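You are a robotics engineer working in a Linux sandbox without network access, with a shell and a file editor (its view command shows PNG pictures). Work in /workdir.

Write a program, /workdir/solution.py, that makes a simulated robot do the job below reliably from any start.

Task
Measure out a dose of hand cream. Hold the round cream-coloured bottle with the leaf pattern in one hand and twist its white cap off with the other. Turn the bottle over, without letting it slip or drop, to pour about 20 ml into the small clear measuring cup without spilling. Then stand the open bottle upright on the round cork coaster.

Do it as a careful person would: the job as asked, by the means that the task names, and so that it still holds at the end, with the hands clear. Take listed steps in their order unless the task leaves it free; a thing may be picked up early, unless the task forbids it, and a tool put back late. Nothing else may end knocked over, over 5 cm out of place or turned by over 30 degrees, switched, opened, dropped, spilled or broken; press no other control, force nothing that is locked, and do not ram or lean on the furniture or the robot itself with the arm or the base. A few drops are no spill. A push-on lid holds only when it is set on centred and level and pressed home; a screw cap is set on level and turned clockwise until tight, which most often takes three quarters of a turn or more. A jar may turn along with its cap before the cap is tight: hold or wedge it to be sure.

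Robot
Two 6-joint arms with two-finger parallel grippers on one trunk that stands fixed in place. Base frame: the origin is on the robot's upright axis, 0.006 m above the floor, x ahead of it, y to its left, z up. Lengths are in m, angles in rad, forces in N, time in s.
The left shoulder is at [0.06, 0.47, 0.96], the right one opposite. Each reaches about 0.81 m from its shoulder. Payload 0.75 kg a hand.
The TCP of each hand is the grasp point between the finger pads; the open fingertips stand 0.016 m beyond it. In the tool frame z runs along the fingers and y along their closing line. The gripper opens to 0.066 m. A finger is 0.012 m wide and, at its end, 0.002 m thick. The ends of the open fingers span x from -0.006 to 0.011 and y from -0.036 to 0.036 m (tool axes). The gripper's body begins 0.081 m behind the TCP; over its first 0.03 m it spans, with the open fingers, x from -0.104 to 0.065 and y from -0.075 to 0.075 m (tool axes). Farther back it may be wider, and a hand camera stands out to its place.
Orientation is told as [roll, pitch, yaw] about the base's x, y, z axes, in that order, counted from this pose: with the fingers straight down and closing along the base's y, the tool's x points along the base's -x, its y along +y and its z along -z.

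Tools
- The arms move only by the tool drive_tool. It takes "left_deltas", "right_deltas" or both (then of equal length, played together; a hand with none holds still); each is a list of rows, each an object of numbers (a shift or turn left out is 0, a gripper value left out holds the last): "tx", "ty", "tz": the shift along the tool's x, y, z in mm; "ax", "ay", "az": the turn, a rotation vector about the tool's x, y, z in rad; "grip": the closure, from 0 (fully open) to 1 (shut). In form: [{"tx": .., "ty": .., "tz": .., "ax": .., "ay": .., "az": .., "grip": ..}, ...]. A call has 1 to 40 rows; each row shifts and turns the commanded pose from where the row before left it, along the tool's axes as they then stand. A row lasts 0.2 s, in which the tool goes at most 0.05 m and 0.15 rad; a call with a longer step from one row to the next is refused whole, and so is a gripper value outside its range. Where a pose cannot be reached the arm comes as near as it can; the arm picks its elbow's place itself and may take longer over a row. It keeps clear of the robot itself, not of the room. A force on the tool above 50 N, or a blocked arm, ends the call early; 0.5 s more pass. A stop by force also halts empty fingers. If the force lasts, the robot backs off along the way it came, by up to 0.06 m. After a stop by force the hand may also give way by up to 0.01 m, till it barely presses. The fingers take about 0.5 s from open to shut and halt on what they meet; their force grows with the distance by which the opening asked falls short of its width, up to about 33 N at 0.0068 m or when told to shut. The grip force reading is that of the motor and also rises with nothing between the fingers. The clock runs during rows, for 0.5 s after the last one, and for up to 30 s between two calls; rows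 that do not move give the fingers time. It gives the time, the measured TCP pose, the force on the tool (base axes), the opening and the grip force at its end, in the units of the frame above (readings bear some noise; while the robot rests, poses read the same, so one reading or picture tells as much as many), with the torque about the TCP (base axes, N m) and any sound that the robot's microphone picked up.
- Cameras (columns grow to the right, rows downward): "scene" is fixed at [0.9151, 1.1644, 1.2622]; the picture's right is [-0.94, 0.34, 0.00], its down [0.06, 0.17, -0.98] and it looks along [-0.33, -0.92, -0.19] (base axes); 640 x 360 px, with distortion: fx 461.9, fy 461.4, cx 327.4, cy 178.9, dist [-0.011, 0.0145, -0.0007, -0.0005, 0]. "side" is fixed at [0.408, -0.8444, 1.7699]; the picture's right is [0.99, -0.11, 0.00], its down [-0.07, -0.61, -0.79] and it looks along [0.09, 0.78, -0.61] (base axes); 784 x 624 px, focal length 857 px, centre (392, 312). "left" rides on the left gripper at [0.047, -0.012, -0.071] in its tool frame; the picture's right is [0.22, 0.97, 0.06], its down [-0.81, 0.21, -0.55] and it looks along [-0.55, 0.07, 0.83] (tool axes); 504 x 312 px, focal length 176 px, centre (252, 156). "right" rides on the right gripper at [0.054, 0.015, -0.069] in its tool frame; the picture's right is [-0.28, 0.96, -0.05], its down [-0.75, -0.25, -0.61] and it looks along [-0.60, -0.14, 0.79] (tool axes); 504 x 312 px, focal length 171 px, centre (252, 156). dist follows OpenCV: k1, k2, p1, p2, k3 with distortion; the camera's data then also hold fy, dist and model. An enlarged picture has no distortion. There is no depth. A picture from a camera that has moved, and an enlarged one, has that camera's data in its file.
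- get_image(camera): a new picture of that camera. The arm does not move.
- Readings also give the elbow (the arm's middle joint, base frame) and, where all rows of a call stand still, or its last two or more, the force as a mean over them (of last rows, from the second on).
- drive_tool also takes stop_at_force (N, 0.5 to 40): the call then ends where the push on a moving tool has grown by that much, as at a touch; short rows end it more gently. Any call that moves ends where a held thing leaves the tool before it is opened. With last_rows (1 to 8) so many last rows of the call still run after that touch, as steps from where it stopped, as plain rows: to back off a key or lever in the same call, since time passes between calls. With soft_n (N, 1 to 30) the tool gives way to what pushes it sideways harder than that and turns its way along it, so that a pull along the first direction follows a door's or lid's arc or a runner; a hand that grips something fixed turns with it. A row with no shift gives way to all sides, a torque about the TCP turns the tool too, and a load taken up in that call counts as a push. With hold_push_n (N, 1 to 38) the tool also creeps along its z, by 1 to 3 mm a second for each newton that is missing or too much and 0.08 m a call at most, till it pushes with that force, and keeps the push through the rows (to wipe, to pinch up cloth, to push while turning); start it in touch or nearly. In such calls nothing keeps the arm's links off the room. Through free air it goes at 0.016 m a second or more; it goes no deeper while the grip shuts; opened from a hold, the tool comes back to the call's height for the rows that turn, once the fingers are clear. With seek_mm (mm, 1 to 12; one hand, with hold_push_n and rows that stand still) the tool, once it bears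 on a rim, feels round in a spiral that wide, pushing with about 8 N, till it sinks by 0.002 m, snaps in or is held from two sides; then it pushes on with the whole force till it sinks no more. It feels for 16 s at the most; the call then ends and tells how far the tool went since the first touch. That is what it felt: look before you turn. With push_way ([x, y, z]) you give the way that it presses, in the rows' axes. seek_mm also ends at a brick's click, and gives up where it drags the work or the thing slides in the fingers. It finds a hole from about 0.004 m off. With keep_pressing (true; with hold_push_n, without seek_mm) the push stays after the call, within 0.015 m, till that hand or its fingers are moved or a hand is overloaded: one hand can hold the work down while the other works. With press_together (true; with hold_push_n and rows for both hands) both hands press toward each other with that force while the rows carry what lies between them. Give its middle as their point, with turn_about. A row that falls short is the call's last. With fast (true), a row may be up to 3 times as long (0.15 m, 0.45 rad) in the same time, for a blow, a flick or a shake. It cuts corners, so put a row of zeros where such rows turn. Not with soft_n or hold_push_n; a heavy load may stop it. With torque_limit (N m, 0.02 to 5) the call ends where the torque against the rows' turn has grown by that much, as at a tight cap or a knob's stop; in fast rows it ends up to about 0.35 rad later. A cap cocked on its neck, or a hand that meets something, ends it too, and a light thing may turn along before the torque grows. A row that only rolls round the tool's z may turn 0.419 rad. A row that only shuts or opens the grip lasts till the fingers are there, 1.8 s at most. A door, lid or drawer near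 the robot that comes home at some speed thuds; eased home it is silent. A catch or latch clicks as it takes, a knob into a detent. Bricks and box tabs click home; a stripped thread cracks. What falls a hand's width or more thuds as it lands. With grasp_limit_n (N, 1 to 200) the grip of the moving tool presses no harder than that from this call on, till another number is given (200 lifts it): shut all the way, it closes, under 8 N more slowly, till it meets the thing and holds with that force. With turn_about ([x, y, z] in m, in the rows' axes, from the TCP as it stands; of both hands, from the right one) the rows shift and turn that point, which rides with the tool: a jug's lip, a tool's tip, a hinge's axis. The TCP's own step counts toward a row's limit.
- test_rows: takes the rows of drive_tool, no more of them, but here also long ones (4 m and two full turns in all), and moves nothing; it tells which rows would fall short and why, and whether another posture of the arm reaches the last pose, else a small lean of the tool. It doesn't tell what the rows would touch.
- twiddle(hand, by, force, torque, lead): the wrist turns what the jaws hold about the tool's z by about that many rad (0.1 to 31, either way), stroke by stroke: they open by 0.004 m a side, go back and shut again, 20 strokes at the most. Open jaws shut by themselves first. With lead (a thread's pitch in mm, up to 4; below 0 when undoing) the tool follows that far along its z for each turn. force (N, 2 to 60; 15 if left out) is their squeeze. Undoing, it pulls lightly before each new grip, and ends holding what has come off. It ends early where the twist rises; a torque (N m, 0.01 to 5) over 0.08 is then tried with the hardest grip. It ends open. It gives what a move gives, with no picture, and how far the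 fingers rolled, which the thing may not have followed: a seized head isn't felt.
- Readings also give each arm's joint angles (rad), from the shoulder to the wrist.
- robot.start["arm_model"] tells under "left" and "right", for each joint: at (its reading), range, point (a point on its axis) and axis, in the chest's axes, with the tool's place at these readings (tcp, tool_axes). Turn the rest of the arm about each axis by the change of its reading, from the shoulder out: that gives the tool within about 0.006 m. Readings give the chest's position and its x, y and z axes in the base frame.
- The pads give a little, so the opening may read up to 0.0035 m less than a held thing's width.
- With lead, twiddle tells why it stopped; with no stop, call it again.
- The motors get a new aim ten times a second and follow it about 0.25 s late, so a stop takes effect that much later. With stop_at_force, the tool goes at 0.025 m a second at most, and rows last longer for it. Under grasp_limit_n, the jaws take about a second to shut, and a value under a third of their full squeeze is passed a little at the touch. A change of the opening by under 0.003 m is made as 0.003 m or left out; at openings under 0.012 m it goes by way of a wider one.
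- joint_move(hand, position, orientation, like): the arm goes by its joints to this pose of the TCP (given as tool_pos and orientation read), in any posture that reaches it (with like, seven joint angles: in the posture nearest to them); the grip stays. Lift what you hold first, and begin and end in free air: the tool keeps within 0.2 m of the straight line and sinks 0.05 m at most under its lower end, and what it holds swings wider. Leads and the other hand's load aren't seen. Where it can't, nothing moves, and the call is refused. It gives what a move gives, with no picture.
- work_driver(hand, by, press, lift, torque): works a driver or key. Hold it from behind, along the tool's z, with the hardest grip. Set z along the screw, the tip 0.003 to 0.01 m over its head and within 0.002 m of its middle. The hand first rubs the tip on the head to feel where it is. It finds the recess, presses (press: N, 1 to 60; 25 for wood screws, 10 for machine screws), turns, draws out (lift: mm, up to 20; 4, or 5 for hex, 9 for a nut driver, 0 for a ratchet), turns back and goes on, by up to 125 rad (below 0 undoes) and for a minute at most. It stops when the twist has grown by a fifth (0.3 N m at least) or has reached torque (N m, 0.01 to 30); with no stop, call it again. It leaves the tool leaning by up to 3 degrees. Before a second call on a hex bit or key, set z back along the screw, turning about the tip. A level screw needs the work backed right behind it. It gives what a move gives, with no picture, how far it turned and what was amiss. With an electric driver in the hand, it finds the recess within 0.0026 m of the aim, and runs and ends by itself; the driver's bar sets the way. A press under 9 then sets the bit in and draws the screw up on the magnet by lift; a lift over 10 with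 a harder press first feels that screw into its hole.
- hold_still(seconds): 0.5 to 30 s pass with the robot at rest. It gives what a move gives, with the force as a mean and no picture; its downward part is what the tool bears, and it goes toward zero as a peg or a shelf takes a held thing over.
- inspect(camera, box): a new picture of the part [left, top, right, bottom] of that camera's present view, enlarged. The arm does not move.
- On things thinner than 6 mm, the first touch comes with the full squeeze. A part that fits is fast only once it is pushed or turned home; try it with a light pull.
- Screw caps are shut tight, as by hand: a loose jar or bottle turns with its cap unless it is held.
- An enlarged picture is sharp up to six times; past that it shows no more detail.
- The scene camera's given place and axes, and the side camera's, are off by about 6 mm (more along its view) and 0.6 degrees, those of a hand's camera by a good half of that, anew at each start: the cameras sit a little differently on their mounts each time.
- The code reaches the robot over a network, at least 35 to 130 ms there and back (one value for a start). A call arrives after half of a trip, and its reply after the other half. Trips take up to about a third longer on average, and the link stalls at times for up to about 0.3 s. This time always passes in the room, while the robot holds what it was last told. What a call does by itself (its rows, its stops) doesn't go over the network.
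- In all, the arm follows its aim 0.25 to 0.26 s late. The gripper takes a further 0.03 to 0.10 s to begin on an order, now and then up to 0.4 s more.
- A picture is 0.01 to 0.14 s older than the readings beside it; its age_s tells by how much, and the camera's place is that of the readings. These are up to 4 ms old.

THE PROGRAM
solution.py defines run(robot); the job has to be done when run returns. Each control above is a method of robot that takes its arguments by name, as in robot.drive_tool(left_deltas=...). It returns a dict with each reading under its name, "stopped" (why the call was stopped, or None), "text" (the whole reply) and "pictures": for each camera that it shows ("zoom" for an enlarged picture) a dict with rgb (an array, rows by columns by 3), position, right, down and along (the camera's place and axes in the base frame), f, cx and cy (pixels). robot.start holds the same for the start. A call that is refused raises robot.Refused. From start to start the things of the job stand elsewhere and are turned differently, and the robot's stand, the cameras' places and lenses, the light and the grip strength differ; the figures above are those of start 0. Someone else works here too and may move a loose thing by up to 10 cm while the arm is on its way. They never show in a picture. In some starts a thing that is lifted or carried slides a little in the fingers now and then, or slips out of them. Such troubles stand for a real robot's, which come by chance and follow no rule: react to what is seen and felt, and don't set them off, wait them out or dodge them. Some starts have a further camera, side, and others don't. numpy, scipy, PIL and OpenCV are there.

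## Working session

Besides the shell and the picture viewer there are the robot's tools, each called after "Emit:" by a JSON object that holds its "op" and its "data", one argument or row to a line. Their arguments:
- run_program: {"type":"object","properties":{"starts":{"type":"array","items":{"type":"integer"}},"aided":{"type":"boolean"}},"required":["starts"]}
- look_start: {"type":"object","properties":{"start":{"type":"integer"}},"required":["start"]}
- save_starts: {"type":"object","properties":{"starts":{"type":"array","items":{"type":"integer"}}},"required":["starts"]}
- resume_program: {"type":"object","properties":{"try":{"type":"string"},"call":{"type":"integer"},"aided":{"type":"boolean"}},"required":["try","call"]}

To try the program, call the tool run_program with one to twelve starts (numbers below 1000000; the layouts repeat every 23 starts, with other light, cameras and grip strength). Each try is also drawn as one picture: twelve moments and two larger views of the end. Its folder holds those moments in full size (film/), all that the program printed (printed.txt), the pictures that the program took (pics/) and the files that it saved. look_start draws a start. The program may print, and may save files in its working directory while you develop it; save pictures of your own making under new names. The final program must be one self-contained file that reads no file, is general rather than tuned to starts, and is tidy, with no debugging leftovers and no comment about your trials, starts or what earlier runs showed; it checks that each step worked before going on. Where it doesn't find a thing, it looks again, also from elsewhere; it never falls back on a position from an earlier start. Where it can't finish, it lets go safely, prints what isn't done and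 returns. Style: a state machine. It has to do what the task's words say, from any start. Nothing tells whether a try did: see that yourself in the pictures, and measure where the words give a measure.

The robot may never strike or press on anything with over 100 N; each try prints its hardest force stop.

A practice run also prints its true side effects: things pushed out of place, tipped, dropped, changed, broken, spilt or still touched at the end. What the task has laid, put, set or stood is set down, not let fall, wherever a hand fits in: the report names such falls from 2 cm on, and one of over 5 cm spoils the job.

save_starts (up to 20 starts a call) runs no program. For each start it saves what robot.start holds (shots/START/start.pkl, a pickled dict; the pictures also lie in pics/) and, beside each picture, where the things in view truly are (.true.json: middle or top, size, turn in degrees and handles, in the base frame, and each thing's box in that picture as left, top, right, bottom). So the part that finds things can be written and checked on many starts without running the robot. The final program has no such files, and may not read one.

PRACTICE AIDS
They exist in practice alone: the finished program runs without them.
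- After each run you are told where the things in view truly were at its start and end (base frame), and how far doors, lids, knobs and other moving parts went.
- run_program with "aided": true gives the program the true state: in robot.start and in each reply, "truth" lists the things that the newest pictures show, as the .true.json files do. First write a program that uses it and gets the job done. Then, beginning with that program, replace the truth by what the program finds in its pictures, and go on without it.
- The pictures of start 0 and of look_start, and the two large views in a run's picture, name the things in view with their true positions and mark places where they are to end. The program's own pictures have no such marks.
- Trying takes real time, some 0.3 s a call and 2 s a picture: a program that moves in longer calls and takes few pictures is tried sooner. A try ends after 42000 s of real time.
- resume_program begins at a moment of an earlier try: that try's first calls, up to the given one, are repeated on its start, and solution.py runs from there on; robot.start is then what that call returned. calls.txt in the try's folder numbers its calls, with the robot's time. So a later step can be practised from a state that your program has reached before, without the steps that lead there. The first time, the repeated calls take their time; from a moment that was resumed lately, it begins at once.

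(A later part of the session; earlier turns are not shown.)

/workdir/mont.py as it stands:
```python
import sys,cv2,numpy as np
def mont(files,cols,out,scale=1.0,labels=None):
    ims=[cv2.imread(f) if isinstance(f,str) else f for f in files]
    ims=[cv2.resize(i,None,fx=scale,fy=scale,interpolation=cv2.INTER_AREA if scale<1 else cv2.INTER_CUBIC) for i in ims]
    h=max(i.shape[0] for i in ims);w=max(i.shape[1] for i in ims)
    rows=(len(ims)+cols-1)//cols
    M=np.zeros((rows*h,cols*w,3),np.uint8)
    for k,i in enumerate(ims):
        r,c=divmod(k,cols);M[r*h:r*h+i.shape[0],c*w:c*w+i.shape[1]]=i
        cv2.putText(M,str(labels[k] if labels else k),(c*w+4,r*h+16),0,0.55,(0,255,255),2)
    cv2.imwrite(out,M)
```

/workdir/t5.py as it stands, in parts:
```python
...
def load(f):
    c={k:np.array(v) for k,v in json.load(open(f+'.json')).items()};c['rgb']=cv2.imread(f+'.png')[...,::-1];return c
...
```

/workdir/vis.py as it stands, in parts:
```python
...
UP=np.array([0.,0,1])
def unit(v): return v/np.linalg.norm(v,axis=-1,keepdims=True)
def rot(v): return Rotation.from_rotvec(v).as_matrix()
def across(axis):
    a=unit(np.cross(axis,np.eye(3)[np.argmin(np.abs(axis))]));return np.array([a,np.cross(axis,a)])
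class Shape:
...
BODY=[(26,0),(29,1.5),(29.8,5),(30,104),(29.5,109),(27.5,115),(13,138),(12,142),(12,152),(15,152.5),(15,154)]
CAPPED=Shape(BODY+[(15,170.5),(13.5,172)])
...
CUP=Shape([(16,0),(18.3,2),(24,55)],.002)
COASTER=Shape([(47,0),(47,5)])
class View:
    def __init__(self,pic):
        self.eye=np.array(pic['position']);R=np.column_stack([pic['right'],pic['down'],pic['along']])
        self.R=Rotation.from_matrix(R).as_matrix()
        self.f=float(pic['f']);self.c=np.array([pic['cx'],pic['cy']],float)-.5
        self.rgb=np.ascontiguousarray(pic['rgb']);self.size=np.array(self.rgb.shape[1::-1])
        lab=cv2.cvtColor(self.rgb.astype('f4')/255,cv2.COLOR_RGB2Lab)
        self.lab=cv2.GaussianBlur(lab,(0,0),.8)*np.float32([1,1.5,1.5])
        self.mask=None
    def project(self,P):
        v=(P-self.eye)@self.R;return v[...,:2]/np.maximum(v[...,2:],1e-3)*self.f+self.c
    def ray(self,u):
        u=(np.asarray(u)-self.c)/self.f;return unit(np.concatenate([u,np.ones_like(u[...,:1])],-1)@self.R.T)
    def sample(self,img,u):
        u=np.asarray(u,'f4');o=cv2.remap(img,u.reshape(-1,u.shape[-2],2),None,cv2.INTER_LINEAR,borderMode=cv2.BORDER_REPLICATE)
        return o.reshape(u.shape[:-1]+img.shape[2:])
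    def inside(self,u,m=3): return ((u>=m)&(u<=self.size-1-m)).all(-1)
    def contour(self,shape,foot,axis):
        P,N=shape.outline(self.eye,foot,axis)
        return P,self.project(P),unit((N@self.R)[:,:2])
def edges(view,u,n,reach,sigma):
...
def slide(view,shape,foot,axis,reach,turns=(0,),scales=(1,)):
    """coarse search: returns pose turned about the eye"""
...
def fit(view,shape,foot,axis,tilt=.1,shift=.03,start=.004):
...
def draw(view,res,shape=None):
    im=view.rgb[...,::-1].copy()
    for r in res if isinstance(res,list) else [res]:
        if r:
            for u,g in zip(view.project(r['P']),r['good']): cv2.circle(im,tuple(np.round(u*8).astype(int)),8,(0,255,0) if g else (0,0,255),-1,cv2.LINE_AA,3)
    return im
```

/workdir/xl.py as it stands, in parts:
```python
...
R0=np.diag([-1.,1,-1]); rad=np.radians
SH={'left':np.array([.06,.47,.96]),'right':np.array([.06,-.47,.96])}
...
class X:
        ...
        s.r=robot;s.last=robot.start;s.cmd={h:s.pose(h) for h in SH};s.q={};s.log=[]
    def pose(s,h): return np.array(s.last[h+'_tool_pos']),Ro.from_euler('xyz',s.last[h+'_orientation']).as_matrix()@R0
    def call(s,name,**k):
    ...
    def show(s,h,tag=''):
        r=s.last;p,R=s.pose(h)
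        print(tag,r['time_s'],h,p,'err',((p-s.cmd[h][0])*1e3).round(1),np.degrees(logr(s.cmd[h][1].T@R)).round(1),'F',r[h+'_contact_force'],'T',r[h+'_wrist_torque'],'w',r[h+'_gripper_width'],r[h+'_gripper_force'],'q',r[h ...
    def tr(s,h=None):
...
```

View /workdir/v/a.png

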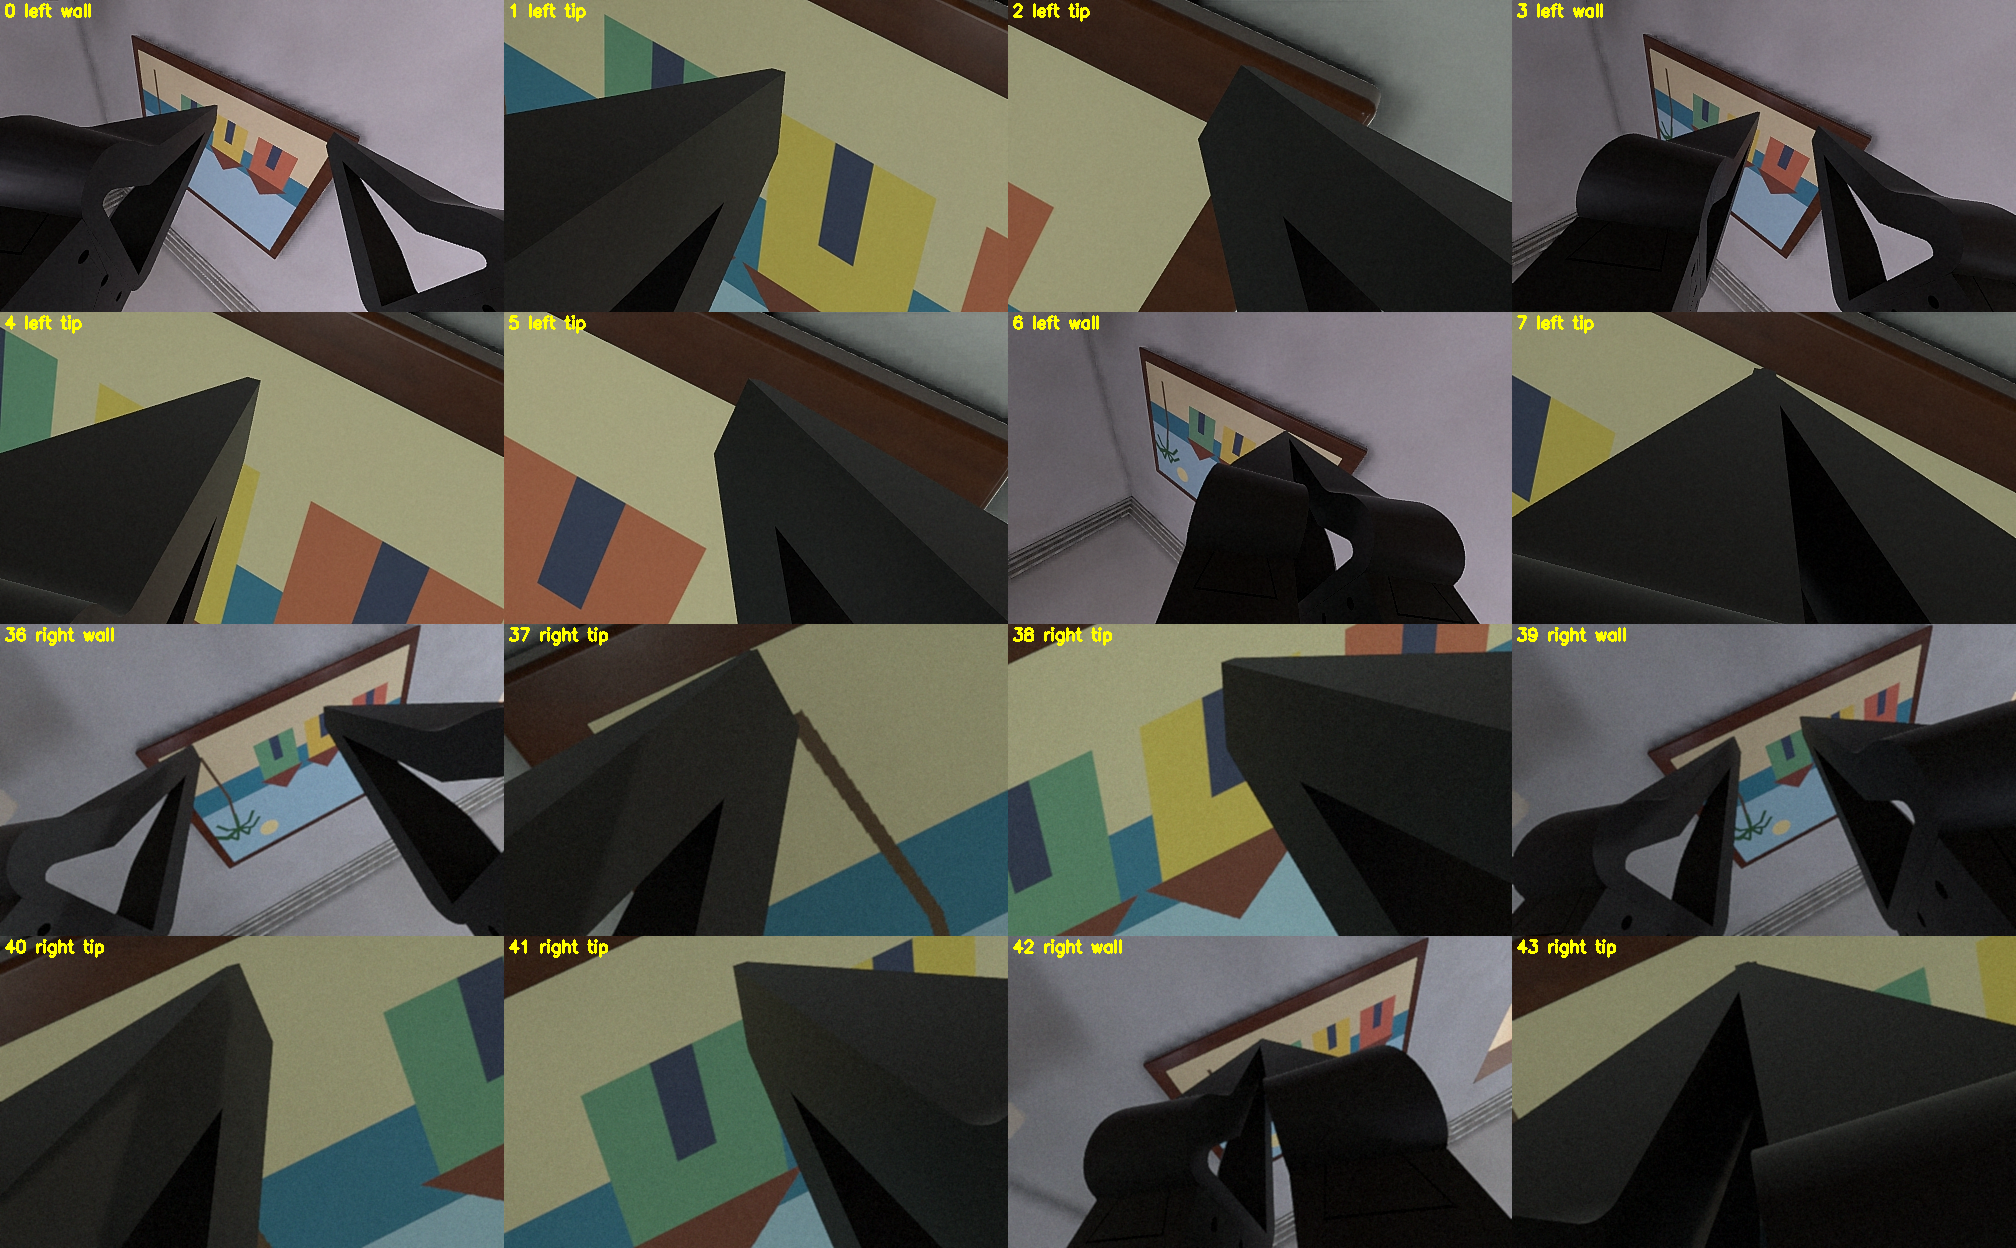

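```bash
cd /workdir; cat > t7.py <<'E'
import pickle,time,sys
from vis import *
from xl import *
from mont import mont
SHP={'bottle':(CAPPED,'hand cream bottle'),'cup':(CUP,'measuring cup'),'coaster':(COASTER,'cork coaster')}
for run in('007_start1','007_start12'):
    L=pickle.load(open(f'runs/{run}/log.pkl','rb'));ims=[];lab=[];obs=[]
    for i,l in enumerate(L):
        if l['tag'] not in SHP: continue
        sh,n=SHP[l['tag']];t=l['truth'][n];B=np.r_[t['centre'][:2],t['foot_top_z'][0]]
        v=View(l['pic'])
        f,a,sc=slide(v,sh,B,UP,v.f*.14 if l['cam'] in SH else v.f*.03,(-.1,-.05,0,.05,.1),(.92,1,1.08))
        r=fit(v,sh,f,a)
        if r is None: continue
        print(i,l['cam'],l['tag'],'%.2f'%sc,((r['foot']-B)*1e3).round(1),np.degrees(r['axis'][:2]).round(1),'%.2f %.2f rms %.2f'%(r['share'],r['seen'],r['rms']))
        if r['seen']>.6 and sc>.4: obs.append((i,r))
        im=draw(v,r);ims.append(cv2.resize(im,(336,208),interpolation=cv2.INTER_AREA));lab.append(i)
    mont(ims,6,f'v/{run}.png',labels=lab);pickle.dump(obs,open(f'runs/{run}/obs.pkl','wb'))
E
python3 t7.py
```

```text
8 left bottle 0.89 [-24.7 -13.8  21.2] [0.4 4.2] 0.90 0.90 rms 0.38
9 left cup 0.55 [-23.  -13.7  17.9] [1.7 3. ] 0.74 0.74 rms 0.27
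10 left coaster 0.87 [-17.4 -18.4  -6.2] [2.4 2.5] 0.91 0.91 rms 0.29
11 left bottle 0.86 [-15.8 -11.4  16.8] [0.2 4.1] 0.92 0.92 rms 0.40
12 left cup 0.60 [-14.4  -7.9  16.2] [1.2 3.4] 0.76 0.76 rms 0.23
13 left coaster 0.67 [-13.2  -9.8  -5.5] [2.4 2.6] 0.71 0.71 rms 0.39
14 left bottle 0.77 [-9.5 -3.8  9.5] [0.4 5.8] 0.98 0.98 rms 0.61
15 left cup 0.30 [-1.  64.7 20.3] [5.9 6.1] 0.23 0.23 rms 0.51
16 left coaster 0.84 [-11.3   7.1 -12.1] [2.9 3.4] 0.91 0.91 rms 0.30
17 left bottle 0.65 [-6.1  7.4  9.5] [3.7 2. ] 0.84 0.84 rms 0.60
18 left cup 0.27 [-53.7 -10.7  71.2] [7.4 6.9] 0.43 0.25 rms 0.20
19 left coaster 0.75 [ -3.   17.2 -13.1] [2.8 3.5] 0.88 0.88 rms 0.27
20 left bottle 0.69 [-2.9 14.   9.9] [5.  0.5] 0.79 0.79 rms 0.55
21 left cup 0.35 [-82.8 -20.1  -7.9] [-1.  -3.5] 0.38 0.38 rms 0.46
22 left coaster 0.73 [  7.2  19.2 -12.9] [2.9 3.2] 0.85 0.85 rms 0.23
23 left bottle 0.89 [-6.3 -5.8 23.3] [0.1 7.2] 0.92 0.92 rms 0.41
24 left cup 0.93 [-2.1 -0.2 24.4] [1.2 4.3] 1.00 1.00 rms 0.13
25 left coaster 0.74 [-6.6 -2.4 -0.7] [1.9 3.4] 0.93 0.79 rms 0.32
26 left bottle 0.78 [-21.1  -5.9   7.4] [0.4 4.8] 0.94 0.94 rms 0.43
27 left cup 0.50 [ 14.  -26.1 -13.8] [1.1 4.9] 0.48 0.48 rms 0.31
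28 left coaster 0.32 [-20.4 -51.3   7.9] [ 2.5 -2.8] 0.20 0.20 rms 0.52
29 left bottle 0.82 [-7.   1.  20.4] [0.9 5.9] 0.87 0.87 rms 0.41
30 left cup 0.63 [ 48.  -47.9 -16.2] [0.4 5.9] 0.59 0.59 rms 0.43
31 left coaster 0.85 [-4.9  3.4 -9.3] [2.7 4.2] 0.98 0.98 rms 0.31
32 left bottle 0.82 [-13.8 -13.7  25.3] [1.2 4.8] 0.91 0.91 rms 0.32
33 left cup 0.92 [-10.3 -12.   24.1] [1.7 4.3] 1.00 1.00 rms 0.15
34 left coaster 0.32 [-59.5 -18.8  30.5] [-0.2 -2.6] 0.18 0.18 rms 0.54
35 left bottle 0.90 [-27.5 -17.1  18.8] [0.3 4.3] 0.93 0.93 rms 0.41
36 left cup 0.70 [-27.7 -17.   16.6] [1.8 2.9] 0.81 0.81 rms 0.17
37 left coaster 0.88 [-19.4 -22.2  -8.8] [2.3 2.7] 0.95 0.95 rms 0.31
46 right bottle 0.91 [ 3.3 -9.6 -6.8] [-0.4 -0.8] 0.94 0.94 rms 0.41
47 right cup 0.94 [ -0.5 -13.4 -11.2] [0.5 0.5] 1.00 1.00 rms 0.15
48 right coaster 0.84 [ 20.2  -6.9 -25.1] [2.4 2.4] 0.97 0.97 rms 0.45
49 right bottle 0.92 [ 3.7 -7.7 -7.3] [-0.6 -0.3] 0.93 0.93 rms 0.32
50 right cup 0.96 [ -1.1 -12.5  -7.8] [-0.2  0.9] 1.00 1.00 rms 0.13
51 right coaster 0.85 [ 18.4  -8.1 -23.1] [0.5 2. ] 0.88 0.88 rms 0.47
52 right bottle 0.90 [ 2.4 -4.  -7. ] [-0.4  0.1] 0.91 0.91 rms 0.39
53 right cup 0.95 [-1.9 -8.4 -6.1] [-0.4  1.1] 1.00 1.00 rms 0.14
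54 right coaster 0.86 [ 12.9  -6.6 -16.4] [2.2 2.9] 0.97 0.97 rms 0.51
55 right bottle 0.69 [ 4.7  5.3 -8.7] [-1.3 -2. ] 0.86 0.86 rms 0.51
56 right cup 0.90 [-0.3 -0.  -7.9] [0.4 0.5] 0.99 0.99 rms 0.17
57 right coaster 0.30 [ 32.3  18.6 -23.6] [2.7 1. ] 0.43 0.43 rms 0.31
58 right bottle 0.59 [ 1.4  8.  -5.9] [ 0.9 -0.2] 0.78 0.78 rms 0.48
59 right cup 0.58 [-0.3  6.1 -8.3] [1.5 0.2] 1.00 1.00 rms 0.38
60 right coaster 0.40 [ -1.8 -66.9   1. ] [ 2.6 -1.8] 0.33 0.33 rms 0.53
61 right bottle 0.56 [-0.5  8.9 -9.2] [ 0.8 -0.7] 0.80 0.80 rms 0.37
62 right cup 0.48 [  2.8  10.3 -10.7] [ 1.6 -0.3] 0.80 0.80 rms 0.51
63 right coaster 0.51 [ 53.8  50.2 -25.7] [ 0.5 -0.5] 0.75 0.75 rms 0.33
64 right bottle 0.81 [ 3.3 -0.8 -6.3] [-1.3 -0.6] 0.94 0.94 rms 0.43
65 right cup 0.15 [37.5 76.7  2.9] [ 1.7 -3.6] 0.17 0.17 rms 0.61
66 right coaster 0.52 [ 37.9  15.5 -33. ] [-0.   0.8] 0.66 0.66 rms 0.39
67 right bottle 0.69 [ 2.5  1.6 -6.7] [ 0.  -2.2] 0.86 0.86 rms 0.50
68 right cup 0.61 [  0.1  -0.8 -10.9] [0.5 0. ] 1.00 0.62 rms 0.14
69 right coaster 0.81 [ 17.6  13.2 -22.5] [2.2 1.9] 0.90 0.90 rms 0.32
70 right bottle 0.83 [-1.1  6.2 -3.9] [-0.  -1.5] 0.89 0.89 rms 0.40
71 right cup 0.38 [  7.4   9.9 -18.1] [ 0.1 -0.1] 0.50 0.50 rms 0.44
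72 right coaster 0.65 [ 15.   22.6 -22.3] [2.3 0.7] 0.76 0.76 rms 0.31
73 right bottle 0.92 [ 1.  -1.8 -5. ] [ 0.5 -0.5] 0.95 0.95 rms 0.34
74 right cup 0.25 [ -0.9  -2.8 -11.5] [ 1.1 -0.1] 0.34 0.34 rms 0.16
75 right coaster 0.91 [ 10.8   1.7 -20.4] [2.3 1.8] 0.94 0.94 rms 0.39
76 right bottle 0.96 [-0.9  0.5 -7.7] [ 1. -0.] 1.00 1.00 rms 0.06
77 right cup 0.34 [  7.  -50.6 -11.2] [ 0.6 -3.4] 0.33 0.33 rms 0.29
78 right coaster 0.93 [  5.7  -1.5 -18.3] [1.4 1.3] 0.99 0.99 rms 0.46
79 right bottle 0.55 [ -5.5 -10.7  -7.3] [3.2 2.2] 0.94 0.54 rms 0.23
80 right cup 0.76 [ -4.3  -9.4 -10.8] [1.  0.3] 1.00 0.75 rms 0.13
81 right coaster 0.86 [ 12.7  -6.  -23.1] [1.6 1. ] 0.93 0.93 rms 0.32
82 scene bottle 0.85 [11.   6.  -6.5] [-2.   5.3] 0.83 0.83 rms 0.48
83 scene cup 0.93 [ 14.1   2.1 -10.3] [-0.2 -0.2] 1.00 1.00 rms 0.29
84 scene coaster 0.85 [ 45.9 -50.1 -30.4] [ 0.6 -1.4] 0.83 0.83 rms 0.35
85 side bottle 0.91 [ 1.1  4.5 13.4] [0.6 2.8] 0.78 0.78 rms 0.42
86 side cup 0.97 [-0.7 -3.   4.4] [0.2 1.1] 1.00 1.00 rms 0.31
87 side coaster 0.90 [ 0.3 -9.6 -4.2] [ 0.5 -0.7] 0.99 0.99 rms 0.61
8 left bottle 0.89 [ 4.5 -6.1 14.1] [-2.9  1.9] 0.92 0.92 rms 0.36
9 left cup 0.93 [ 6.6 -9.5 12.2] [-1.6  0.6] 1.00 1.00 rms 0.18
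10 left coaster 0.94 [ 14.7 -10.    3.6] [ 1.1 -0.4] 0.96 0.96 rms 0.43
11 left bottle 0.90 [ 2.7 -7.2  8.8] [-2.5  1.7] 0.92 0.92 rms 0.40
12 left cup 0.94 [  4.3 -10.4   7.2] [-1.5  0.6] 1.00 1.00 rms 0.16
13 left coaster 0.93 [11.1 -8.9 -1.1] [-0.5  0.6] 0.98 0.98 rms 0.39
14 left bottle 0.77 [ 2.5 -8.3  3.8] [-3.5  2.5] 0.91 0.91 rms 0.55
15 left cup 0.60 [ 38.3 -32.   -6.6] [2.5 3.7] 0.67 0.67 rms 0.52
16 left coaster 0.25 [12.8 -4.9  2.4] [ 0.6 -3.8] 1.00 0.29 rms 0.51
17 left bottle 0.70 [-2.5 -4.2  6.4] [-0.2 -1.2] 0.83 0.83 rms 0.56
18 left cup 0.43 [ 1.6 -9.2  8.9] [-1.6  0.4] 0.63 0.63 rms 0.36
19 left bottle 0.71 [-8.1 -7.   7.1] [-1.4  0.2] 0.96 0.96 rms 0.54
20 left cup 0.43 [-15.2 -12.   14. ] [5.1 3.4] 0.64 0.64 rms 0.59
21 left coaster 0.53 [ 9.9 -9.8  7.7] [-1.3  0.1] 0.97 0.65 rms 0.34
22 left bottle 0.71 [ 3.5 -4.5  6.2] [-2.8  2.4] 0.83 0.83 rms 0.45
23 left cup 0.92 [ 3.  -5.9  8.3] [-2.   0.4] 1.00 1.00 rms 0.18
24 left bottle 0.85 [ 2.4 -8.1 12.1] [-4.3  1.9] 0.94 0.94 rms 0.43
25 left cup 0.39 [  6.1 -14.7 -56.8] [-2.7 -5.5] 0.55 0.55 rms 0.46
26 left coaster 0.27 [37.1 -6.1 -3.2] [ 2.5 -3.4] 0.20 0.20 rms 0.47
27 left bottle 0.95 [-3.7 -6.6 10.9] [-2.8  2.1] 0.91 0.91 rms 0.40
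28 left cup 0.83 [ -3.2 -10.8  10.7] [-1.8  0.5] 0.94 0.94 rms 0.15
29 left coaster 0.21 [-8.5  6.9 21.6] [ 1.2 -2.2] 0.15 0.15 rms 0.52
30 left bottle 0.92 [ 3.5 -4.  11.2] [-2.1  0.9] 0.89 0.89 rms 0.30
31 left cup 0.94 [ 4.7 -7.3  9.4] [-1.9  0.5] 1.00 1.00 rms 0.15
32 left coaster 0.18 [ 13.6 100.9 -59.4] [ 1.5 -2.8] 0.16 0.11 rms 0.58
33 left bottle 0.86 [ 6.2 -5.4 14.2] [-2.6  1.5] 0.82 0.82 rms 0.28
34 left cup 0.93 [ 9.1 -9.2 10.7] [-1.4  0.4] 1.00 1.00 rms 0.19
35 left coaster 0.25 [23.  -9.7 -7.1] [-0.4 -1.1] 1.00 0.27 rms 0.24
44 right bottle 0.92 [  8.6 -28.1  -7. ] [-1.2  0.2] 0.94 0.94 rms 0.37
45 right cup 0.91 [  8.2 -32.8 -11. ] [0.1 1.3] 1.00 1.00 rms 0.21
46 right coaster 0.92 [ 35.  -15.6 -31.3] [1.2 3.4] 0.95 0.95 rms 0.42
47 right bottle 0.90 [  7.7 -22.9  -6.2] [-1.6  0.7] 0.93 0.93 rms 0.36
48 right cup 0.93 [  6.1 -28.5  -6.2] [-0.6  1.8] 1.00 1.00 rms 0.23
49 right coaster 0.93 [ 27.3 -18.1 -25.9] [-0.2  2.2] 0.92 0.92 rms 0.32
50 right bottle 0.74 [  0.7  -2.6 -10.7] [-1.8 -0.1] 0.94 0.94 rms 0.56
51 right cup 0.75 [-1.1 -5.1 -9.4] [-0.5  1.4] 0.88 0.88 rms 0.26
52 right coaster 0.41 [ 18.8  23.2 -32.1] [-1.   1.2] 0.45 0.45 rms 0.45
53 right bottle 0.70 [ -4.4   7.  -12.7] [1.  1.4] 0.82 0.79 rms 0.52
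54 right cup 0.46 [ 32.4  25.4 -20. ] [1.3 3.4] 0.70 0.70 rms 0.49
55 right coaster 0.57 [ -3.4  15.9 -21. ] [0.1 1.1] 0.78 0.78 rms 0.38
56 right bottle 0.65 [ -7.2  13.6 -13.4] [0.4 0.2] 0.85 0.85 rms 0.53
57 right cup 0.39 [ 19.2  30.3 -22.9] [1.2 1.4] 0.58 0.58 rms 0.49
58 right coaster 0.78 [ -7.8  25.5 -22. ] [0.5 0.8] 0.97 0.97 rms 0.20
59 right bottle 0.78 [ 0.8 -6.9 -4.5] [-3.6 -0.2] 0.94 0.94 rms 0.44
60 right cup 0.90 [-0.  -8.9 -5.6] [-0.4  1.4] 0.99 0.99 rms 0.21
61 right coaster 0.87 [ 14.5   0.9 -21.1] [-0.1  1.7] 0.92 0.92 rms 0.33
62 right bottle 0.77 [  3.1 -10.  -11.8] [-1.1 -1.7] 0.87 0.87 rms 0.43
63 right cup 0.88 [  1.6 -12.4 -13.7] [0.2 1.3] 1.00 1.00 rms 0.23
64 right coaster 0.55 [-49.   90.7  46.2] [ 0.3 -4.4] 0.78 0.54 rms 0.46
65 right bottle 0.89 [-7.6  5.8 -2.6] [-0.9 -0.5] 0.92 0.92 rms 0.39
66 right cup 0.92 [-7.3  8.4 -5.2] [-0.3  0.7] 1.00 1.00 rms 0.19
67 right coaster 0.85 [ -5.2  20.  -20.1] [0.5 1.4] 0.92 0.92 rms 0.32
68 right bottle 0.91 [  3.8 -10.6  -1.6] [-0.  1.] 0.90 0.90 rms 0.30
69 right cup 0.65 [  2.7 -12.4  -4.1] [0.6 1.7] 0.76 0.76 rms 0.21
70 right coaster 0.88 [ 14.1  -3.3 -21.9] [0.5 2. ] 0.89 0.89 rms 0.30
71 right bottle 0.71 [ -0.6 -27.1 -10.1] [2.5 2.6] 0.94 0.70 rms 0.34
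72 right cup 0.91 [  3.  -28.1 -11.3] [-0.   0.6] 1.00 1.00 rms 0.22
73 right coaster 0.92 [ 28.4 -13.1 -29.6] [1.6 3.1] 0.98 0.98 rms 0.40
74 scene bottle 0.83 [ 0.5 -2.1 18.1] [ 0.9 -3.5] 0.84 0.84 rms 0.35
75 scene cup 0.94 [-0.6  3.8 11.5] [ 0.2 -1.8] 1.00 1.00 rms 0.24
76 scene coaster 0.85 [-7.7 37.1 -2.2] [-0.1  0.8] 0.81 0.81 rms 0.34
77 side bottle 0.94 [-3.5 -0.8 10.7] [0.4 0.5] 0.89 0.89 rms 0.38
78 side cup 0.96 [-5.4 -4.7 -0.5] [0.3 0.4] 1.00 1.00 rms 0.12
79 side coaster 0.93 [-4.6 -4.1 -7. ] [0.4 0.1] 1.00 1.00 rms 0.52
```

```bash
cd /workdir; cat > t8.py <<'E'
import pickle,time,sys
from vis import *
from xl import *
from scipy.optimize import least_squares
def sdist(prof,eye,rays,t0,foot,axis):
    t=t0[:,None]+np.sinh(np.linspace(-2.5,2.5,31))*.002
    X=eye+rays[:,None]*t[...,None]-foot;h=X@axis;rv=X-h[...,None]*axis;r=np.linalg.norm(rv,axis=-1)
    pr=np.vstack([[-.1,prof[0,1]],prof,[-.1,prof[-1,1]]]);a=pr[:-1];d=np.diff(pr,axis=0)
    q=np.stack([r,h],-1)[:,:,None]-a;s=np.clip((q*d).sum(-1)/(d*d).sum(-1),0,1)
    D=np.linalg.norm(q-s[...,None]*d,axis=-1).min(-1)
    D*=np.where(r<np.interp(h,prof[:,1],prof[:,0],left=0,right=0),-1,1)
    return D.min(1)
def go(tag,build,x0):
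    data=[]
    for run in('007_start1','007_start12'):
        L=pickle.load(open(f'runs/{run}/log.pkl','rb'))
        for i,r in pickle.load(open(f'runs/{run}/obs.pkl','rb')):
            if L[i]['tag']!=tag or r['seen']<.75: continue
            v=View(L[i]['pic']);px=v.f/np.linalg.norm(r['foot']-v.eye)
            if px<900: continue
            ok=np.abs(r['e'])<.0013
            rays=v.ray(r['u'][ok]);t0=np.linalg.norm(r['P'][ok]-v.eye,axis=1)
            N=r['n'][ok];vv=(r['P'][ok]-v.eye)@v.R;G=unit(np.column_stack([N,-np.sum(N*vv[:,:2],1)/vv[:,2]])@v.R.T)
            J=np.column_stack([G,np.cross(r['P'][ok]-r['foot'],G)@across(r['axis']).T])
            data.append([v.eye,rays,t0,r['foot'],r['axis'],J,np.ones(len(J))])
    print(tag,len(data))
    def res(x,upd=False):
        prof=np.array(build(x))/1e3;out=[]
        for d in data:
            e=sdist(prof,*d[:5]);w=d[6];p=np.linalg.lstsq(d[5]*w[:,None],e*w,rcond=None)[0];e=(e-d[5]@p)*1e3
            if upd: d[6]=1/np.sqrt(1+(e/.25)**2)**2;d[3]=d[3]+p[:3];d[4]=rot(p[3:]@across(d[4]))@d[4];d[2]=d[2]+d[1]@p[:3]
            out.append(e*w)
        return np.concatenate(out+[(x-x0)*.15])
    x=x0=np.array(x0,float)
    for it in range(5):
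        res(x,True);s=least_squares(res,x,diff_step=None,max_nfev=4,x_scale=1);x=s.x;print(np.sqrt(np.mean(s.fun**2)))
    print([tuple(map(float,p)) for p in np.round(build(x),1)])
go('cup',lambda x:[(x[0],0),(x[1],x[2]),(x[3],x[4]),(x[5],55.2)],[16,18.3,2,23.9,54.7,23.6])
go('coaster',lambda x:[(x[0],0),(46.8,x[1]),(x[2],x[3])],[46.5,3,46.3,5])
go('bottle',lambda x:[(x[0],0),(x[1],x[2]),(x[3],x[4]),(x[3],33),(x[5],34),(x[5],101),(x[3],102),(x[6],108),(x[7],113),(x[8],119),(x[9],128),(x[10],137),(x[11],x[12]),(x[11],x[13]),(x[14],x[13]+.3),(x[15],x[16]),(x[17],171.8)],[26,29,1.5,29.8,5,30,29.5,27.7,24.5,19,13.5,12,142,152,15,15,170.5,13.5])
E
time python3 t8.py
```

```text
cup 29
0.05981327863348486
0.05901161213260516
0.06037848231110261
0.05731012845723415
0.05642469150913494
[(17.1, 0.0), (18.4, 1.6), (24.3, 55.1), (22.6, 55.2)]
coaster 30
0.07605580249495762
0.08023380932314504
0.07974680412053818
0.079251324228663
0.0786819001101901
[(46.6, 0.0), (46.8, 3.3), (46.3, 4.8)]
bottle 43
0.07319534979638648
0.07625703594957639
0.07648173736202772
0.08079166643169318
0.07805737112579932
[(27.7, 0.0), (29.9, 1.3), (30.3, 3.5), (30.3, 33.0), (30.6, 34.0), (30.6, 101.0), (30.3, 102.0), (29.5, 108.0), (27.5, 113.0), (23.9, 119.0), (18.4, 128.0), (13.2, 137.0), (12.1, 140.8), (12.1, 151.0), (15.2, 151.3), (15.2, 170.0), (14.8, 171.8)]
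real	1m37.087s
user	1m39.916s
sys	0m0.208s
```

```bash
cd /workdir; python3 - <<'E'
import re
s=open('vis.py').read()
a=s.index('BODY=');b=s.index('class View')
s=s[:a]+'''BODY=[(27.7,0),(29.9,1.3),(30.3,3.5),(30.3,33),(30.6,34),(30.6,101),(29.5,108),(27.5,113),(13.2,137),(12.1,140.8),(12.1,151),(15.2,151.3)]
CAPPED=Shape(BODY+[(15.2,170.5),(14.6,171.8)])
OPEN=Shape(BODY+[(15.2,153),(12,153.5),(12,168)])
CAP=Shape([(15,0),(15,14.5),(14.5,16)],.0015)
CUP=Shape([(17.1,0),(18.4,1.6),(24.3,55.2)],.002)
COASTER=Shape([(46.7,0),(46.8,3.3),(46.3,4.8)])
'''+s[b:]
open('vis.py','w').write(s)
E
python3 t7.py > /dev/null
cat > t9.py <<'E'
import pickle,time,sys
from vis import *
from xl import *
from scipy.optimize import least_squares
NM={'bottle':'hand cream bottle','cup':'measuring cup','coaster':'cork coaster'}
AM=pickle.load(open('shots/0/start.pkl','rb'))['arm_model']
IDX=[0,1,3,4,5,6]
def axes(h,q):
    m=AM[h];R=np.eye(3);t=np.array([0,0,.96]);P=[];A=[]
    for j in IDX:
        p=R@m['point'][j]+t;a=unit(R@m['axis'][j]);P.append(p);A.append(a)
        Q=rot(a*(q[j]-m['at'][j]));R=Q@R;t=Q@(t-p)+p
    return np.array(P),np.array(A),R@m['tcp']+t
def load(run,h):
    L=pickle.load(open(f'runs/{run}/log.pkl','rb'));D=[]
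    for i,r in pickle.load(open(f'runs/{run}/obs.pkl','rb')):
        l=L[i]
        if l['cam']!=h or r['seen']<.8: continue
        v=View(l['pic']);t=l['truth'][NM[l['tag']]];B=np.r_[t['centre'][:2],t['foot_top_z'][0]]
        st=l['state'];p=np.array(st[h+'_tool_pos']);R=Ro.from_euler('xyz',st[h+'_orientation']).as_matrix()@R0
        P,A,tcp=axes(h,st[h+'_joint angles'])
        coms=[(.8,(P[1]+P[2])/2,1),(.7,(P[2]+P[4])/2,2),(.8,p+R@[-.01,0,-.11],5)]
        tau=np.array([sum(m*np.cross(c-P[j],[0,0,-9.8])@A[j] for m,c,k in coms if j<=k) for j in range(6)])
        ok=r['good'];N=r['n'][ok];vv=(r['P'][ok]-v.eye)@v.R;G=unit(np.column_stack([N,-np.sum(N*vv[:,:2],1)/vv[:,2]])@v.R.T)
        X=r['P'][ok]-r['foot']
        M=np.column_stack([G,np.cross(X,G),np.sum(X*G,1),vv[:,2]/v.f])/np.sqrt(len(G))
        D.append(dict(i=i,tag=l['tag'],B=B,p=p,R=R,P=P,A=A,tau=tau,foot=r['foot'],axis=r['axis'],M=np.linalg.qr(M)[1],eye=v.eye,fk=tcp-p,q=st[h+'_joint angles']))
    return D
def solve(D,pri):
    names=list(pri);sig=np.concatenate([pri[n] for n in names]);cut=np.cumsum([len(pri[n]) for n in names])[:-1]
    def res(y):
        x=dict(zip(names,np.split(y*sig,cut)));g=lambda n,k:x.get(n,np.zeros(k));out=[]
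        for d in D:
            dq=g('off',6)+g('flex',6)*d['tau']+g('lash',6)*np.tanh(d['tau']/.05)+g('gain',6)*np.array(d['q'])[IDX]
            Q=rot(d['R']@g('camr',3));f=d['eye']+Q@(d['foot']-d['eye'])+d['R']@g('camt',3);a=Q@d['axis']
            for j in range(5,-1,-1):
                Q=rot(d['A'][j]*dq[j]);f=Q@(f-d['P'][j])+d['P'][j];a=Q@a
            Q=rot(g('baser',3));f=Q@(f-d['P'][0])+d['P'][0]+g('base',3);a=Q@a
            k=list(NM).index(d['tag'])
            out.append(d['M']@np.r_[d['B']+g('obj',9)[3*k:3*k+3]-f,np.cross(a,UP),g('scale',3)[k],g('bias',1)[0]]/.0003)
        return np.concatenate(out+[y])
    s=least_squares(res,np.zeros(len(sig)),loss='soft_l1',max_nfev=25)
    e=np.linalg.norm(s.fun[:-len(sig)].reshape(len(D),-1),axis=1)*.3
    print('  median %.2f rms %.2f max %.2f mm'%(np.median(e),np.sqrt(np.mean(e**2)),e.max()),' '.join(f"{n}={(v*(57.3 if n in('off','flex','lash','camr','baser') else 1 if n=='bias' else 1e3)).round(1)}" for n,v in zip(names,np.split(s.x*sig,cut)) if n!='obj'))
if __name__=='__main__':
  for run in('007_start1','007_start12'):
    for h in SH:
        D=load(run,h);print(run,h,len(D),'fk',np.abs([d['fk'] for d in D]).max(0))
        b=dict(off=[.04]*6,camt=[.004]*3,camr=[.02]*3,obj=[.0004]*9,scale=[.02]*3,bias=[.5])
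        solve(D,b)
        solve(D,dict(b,flex=[.01]*6))
        solve(D,dict(b,base=[.01]*3))
        solve(D,dict(b,flex=[.01]*6,base=[.01]*3,lash=[.01]*6))
E
time python3 t9.py
```

```text
007_start1 left 20 fk [0.0006 0.0007 0.0009]
  median 0.29 rms 0.45 max 0.99 mm off=[ 0.6  0.7 -0.4 -2.5  1.  -1.9] camt=[-2.3  3.   7.2] camr=[-0.3 -0.4  0.1] scale=[-4.9 -6.5 -7.3] bias=[0.1]
  median 0.28 rms 0.33 max 0.51 mm off=[ 0.6  1.  -0.5 -2.5  1.1 -1.9] camt=[-1.   2.9  7.8] camr=[-0.3 -0.6  0.1] scale=[-5.3 -7.  -8.4] bias=[0.1] flex=[ 0.  -0.1 -0.  -0.3  0.1  0.2]
  median 0.28 rms 0.28 max 0.41 mm off=[ 0.9  0.1 -0.1 -2.5  1.2 -1.8] camt=[-1.8  3.   6.9] camr=[-0.3 -0.5  0.1] scale=[-8.1 -7.7 -9.8] bias=[0.1] base=[ 4.8 -0.6 -3.2]
  median 0.25 rms 0.26 max 0.39 mm off=[ 0.9  0.4 -0.2 -2.5  1.4 -1.8] camt=[-1.   2.8  4.9] camr=[-0.3 -0.6  0.1] scale=[-6.5 -7.3 -9.4] bias=[0.1] flex=[ 0.  -0.  -0.   0.  -0.6  0. ] base=[ 5.4 -0.9 -3.2] lash=[ 0.   0.  -0.   0.   0.1 -0. ]
007_start1 right 25 fk [0.0006 0.0005 0.0006]
  median 0.32 rms 0.49 max 0.91 mm off=[-0.3 -0.3  0.4  1.  -0.8 -1.6] camt=[ 3.1 -2.2 -4.1] camr=[ 0.1 -0.3 -0.2] scale=[-11.1 -14.5 -26.6] bias=[-0.1]
  median 0.29 rms 0.47 max 0.91 mm off=[-0.2 -0.2  0.4  1.  -0.7 -1.6] camt=[ 3.5 -2.3 -6.2] camr=[ 0.1 -0.3 -0.3] scale=[ -7.9 -11.1 -24.8] bias=[-0.1] flex=[-0.   0.  -0.   0.3 -0.4 -0.1]
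  median 0.29 rms 0.46 max 0.88 mm off=[-0.4 -0.3  0.4  1.  -0.9 -1.7] camt=[ 2.7 -2.4 -4.5] camr=[ 0.1 -0.3 -0.2] scale=[-11.2 -13.3 -24.4] bias=[-0.1] base=[-2.5 -0.4 -1.3]
  median 0.23 rms 0.44 max 0.89 mm off=[-0.4  0.2 -0.1  1.  -0.7 -1.7] camt=[ 2.9 -2.4 -6.1] camr=[ 0.1 -0.3 -0.2] scale=[-11.  -13.1 -23.7] bias=[-0.] flex=[ 0.  -0.   0.  -0.  -0.3 -0. ] base=[-3.  -1.1 -2.4] lash=[ 0.  0. -0. -0. -0. -0.]
007_start12 left 18 fk [0.0006 0.0003 0.0004]
  median 0.53 rms 0.91 max 2.93 mm off=[-0.6  0.3 -0.3  0.6  1.2  0.6] camt=[ 0.6 -1.6 -1.9] camr=[-0.1  0.   0.1] scale=[-5.5 -9.2 -7.9] bias=[0.]
  median 0.33 rms 0.91 max 3.34 mm off=[-0.6  0.4 -1.   0.5  1.3  0.6] camt=[ 0.4 -0.8 -0.2] camr=[ 0.   0.1 -0. ] scale=[ -8.4 -10.8  -8.4] bias=[0.1] flex=[-0.  -0.   0.1 -0.4  0.3  0.1]
  median 0.25 rms 0.87 max 3.29 mm off=[-0.2 -0.4  0.1  0.5  1.4  0.6] camt=[ 1.6 -1.1 -0.5] camr=[-0.  -0.1 -0. ] scale=[-11.3 -13.8 -11.6] bias=[0.1] base=[ 6.3 -0.  -1.6]
  median 0.23 rms 0.89 max 3.48 mm off=[-0.2 -0.6 -0.1  0.5  1.5  0.6] camt=[ 1.  -0.8 -1.1] camr=[ 0.1 -0.  -0.1] scale=[-12.1 -13.9 -11.8] bias=[0.1] flex=[-0.   0.   0.1 -0.  -0.  -0. ] base=[ 7.2 -0.9 -2.9] lash=[-0.  -0.  -0.   0.1  0.1 -0. ]
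007_start12 right 23 fk [0.0008 0.0006 0.0008]
  median 0.40 rms 0.52 max 0.93 mm off=[-0.7 -0.7  0.6  2.5 -1.  -2. ] camt=[-3.  -1.1 -1. ] camr=[ 0.  -0.  -0.1] scale=[ -9.8  -9.1 -21.3] bias=[-0.]
  median 0.30 rms 0.45 max 1.11 mm off=[-0.7 -1.1  1.   2.5 -1.1 -1.9] camt=[-2.9 -1.3 -1.8] camr=[ 0.   0.  -0.2] scale=[ -8.6  -8.  -19.2] bias=[0.] flex=[ 0.   0.  -0.   0.8  0.  -0.2]
  median 0.28 rms 0.42 max 1.10 mm off=[-0.7 -0.4  0.1  2.5 -1.1 -1.9] camt=[-3.1 -1.2 -2.3] camr=[ 0.1  0.  -0.2] scale=[ -9.1  -8.8 -18. ] bias=[0.1] base=[-2.  -3.4 -2.2]
  median 0.27 rms 0.41 max 1.11 mm off=[-0.6 -0.5  0.2  2.5 -1.1 -1.9] camt=[-3.5 -1.2 -1.4] camr=[ 0.   0.1 -0.3] scale=[-10.5  -9.8 -18.4] bias=[0.1] flex=[-0.   0.  -0.  -0.1  0.2 -0. ] base=[-2.  -3.8 -2.4] lash=[ 0.  -0.   0.  -0.  -0.1  0. ]
real	0m18.409s
user	0m23.288s
sys	0m0.167s
```

```bash
cd /workdir; cat > t10.py <<'E'
import pickle,time,sys
from vis import *
from xl import *
from mont import mont
from scipy.optimize import least_squares
def toolview(l):
    h=l['cam'];st=l['state'];p=np.array(st[h+'_tool_pos']);R=Ro.from_euler('xyz',st[h+'_orientation']).as_matrix()@R0
    v=View(l['pic']);v.eye=R.T@(v.eye-p);v.R=R.T@v.R;v.w=st[h+'_gripper_width'];return v
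L=pickle.load(open('runs/007_start12/log.pkl','rb'))
pts={1:(-1,(281,72),(274,153)),4:(-1,(260,69),(243,153)),2:(1,(233,66),(190,139)),5:(1,(245,67),(210,142)),
 37:(-1,(253,25),(294,103)),40:(-1,(238,28),(273,107)),38:(1,(213,37),(219,125)),41:(1,(229,30),(245,114))}
V={i:toolview(L[i]) for i in pts}
def res(x):
    o=[]
    for i,(s,a,b) in pts.items():
        v=V[i];t=x[6:9] if i<20 else x[9:12]
        for C,u in((x[:3],a),(x[3:6],b)): o.append(v.project(np.array([C[0],s*(C[1]+v.w*500),C[2]])/1e3-t/1e3)-u)
    return np.concatenate(o+[(x[6:]-[1.2,-1,-.8,-3.2,-1.2,-1.8])/1])
s=least_squares(res,np.r_[7,0,16,-3,0,16,np.zeros(6)]);print(s.x,np.abs(s.fun).max(),[v.w for v in V.values()])
# edges
D=[]
for k,run in enumerate(('007_start12','007_start1')):
    L=pickle.load(open(f'runs/{run}/log.pkl','rb'))
    for j,h in enumerate(SH):
        T=[l for l in L if l['tag']=='tip' and l['cam']==h][:4]
        for l,sg in zip(T,(-1,1,-1,1)): D.append((toolview(l),sg,2*k+j))
t0=np.array([1.2,-1,-.8,-3.2,-1.2,-1.8,-1.5,3,6.5,2.8,-2.4,-5])
x=np.r_[s.x[:6],1.2,11,10,-9,0,s.x[6:],t0[6:]]
def lines(x,v,sg,k):
    C1,C2=x[:3],x[3:6];O=C1+[0,x[6],0];A=np.array([x[7],x[8],0]);B=np.array([x[9],x[10],0])
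    f=lambda C:v.project((np.array([C[0],sg*(C[1]+v.w*500),C[2]])-x[11+3*k:14+3*k])/1e3)
    return [(f(a),f(b)) for a,b in((A,O),(C1,C2),(C2,B))]
for sig in(30,20,12,8,5,3,2):
    E=[]
    for v,sg,k in D:
        e=[]
        for a,b in lines(x,v,sg,k):
            u=a+(b-a)*np.linspace(.1,.9,14)[:,None];n=np.tile(unit((b-a)[::-1]*[1,-1]),(14,1));ok=v.inside(u)
            off,w=edges(v,u,n,2*sig,sig);e.append((u+n*off[:,None])[ok&(w>.5)])
        E.append(e)
    def res(x):
        o=[(x[11:]-t0)*.5,[(x[6]-1.2)*3]]
        for d,e in zip(D,E):
            for (a,b),u in zip(lines(x,*d),e): o.append((u-a)@unit((b-a)[::-1]*[1,-1]))
        return np.concatenate(o)
    s=least_squares(res,x,loss='cauchy',f_scale=sig/3);x=s.x;print(sig,np.median(np.abs(s.fun)),x.round(2))
ims=[]
for d in D:
    im=d[0].rgb[...,::-1].copy()
    for a,b in lines(x,*d): cv2.line(im,tuple(a.astype(int)),tuple(b.astype(int)),(0,255,0))
    ims.append(im)
mont(ims,4,'v/a.png',.7)
E
python3 t10.py
```

```text
[ 8.6405  0.2477 17.8756 -1.2961  0.0918 17.4214  1.2869  0.0472 -1.2099 -3.2869 -1.0939 -1.3901] 5.112382929620679 [0.0661, 0.0329, 0.0661, 0.0329, 0.0661, 0.0329, 0.0661, 0.0329]
30 1.067118281219767 [ 8.73  0.1  17.08 -1.31  0.01 17.42  2.13 12.18  9.45 -6.66  1.31  1.25  0.06 -1.75 -3.26 -1.02 -1.88 -2.    3.56  7.77  3.31 -2.33 -5.25]
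20 0.7063594008693005 [ 8.98  0.03 16.82 -0.9  -0.09 16.62  1.73 12.42  8.78 -6.77  1.51  1.2   0.24 -1.72 -3.17 -1.11 -1.93 -2.12  3.73  7.95  3.38 -2.42 -5.38]
12 0.7227009118474744 [ 8.96  0.05 16.9  -0.91 -0.08 16.65  1.62 12.43  8.74 -6.87  1.57  1.2   0.23 -1.72 -3.17 -1.11 -1.92 -2.11  3.73  7.98  3.39 -2.41 -5.41]
8 0.6930757422469096 [ 8.94  0.09 17.02 -0.95 -0.06 16.71  1.51 12.45  8.68 -6.96  1.61  1.2   0.21 -1.74 -3.17 -1.1  -1.91 -2.13  3.76  8.06  3.4  -2.41 -5.42]
5 0.6112299360969696 [ 8.96  0.11 17.16 -0.98 -0.03 16.85  1.31 12.5   8.55 -7.04  1.65  1.2   0.19 -1.73 -3.18 -1.09 -1.86 -2.14  3.82  8.13  3.41 -2.4  -5.4 ]
3 0.45985957682670275 [ 9.    0.11 17.29 -0.98 -0.03 17.02  1.13 12.57  8.42 -7.06  1.64  1.18  0.2  -1.65 -3.19 -1.1  -1.71 -2.13  3.88  8.22  3.44 -2.41 -5.37]
2 0.3696546089304801 [ 9.01  0.12 17.46 -1.02 -0.01 17.24  1.04 12.62  8.39 -7.13  1.67  1.17  0.19 -1.52 -3.19 -1.09 -1.57 -2.12  3.9   8.36  3.47 -2.42 -5.31]
```

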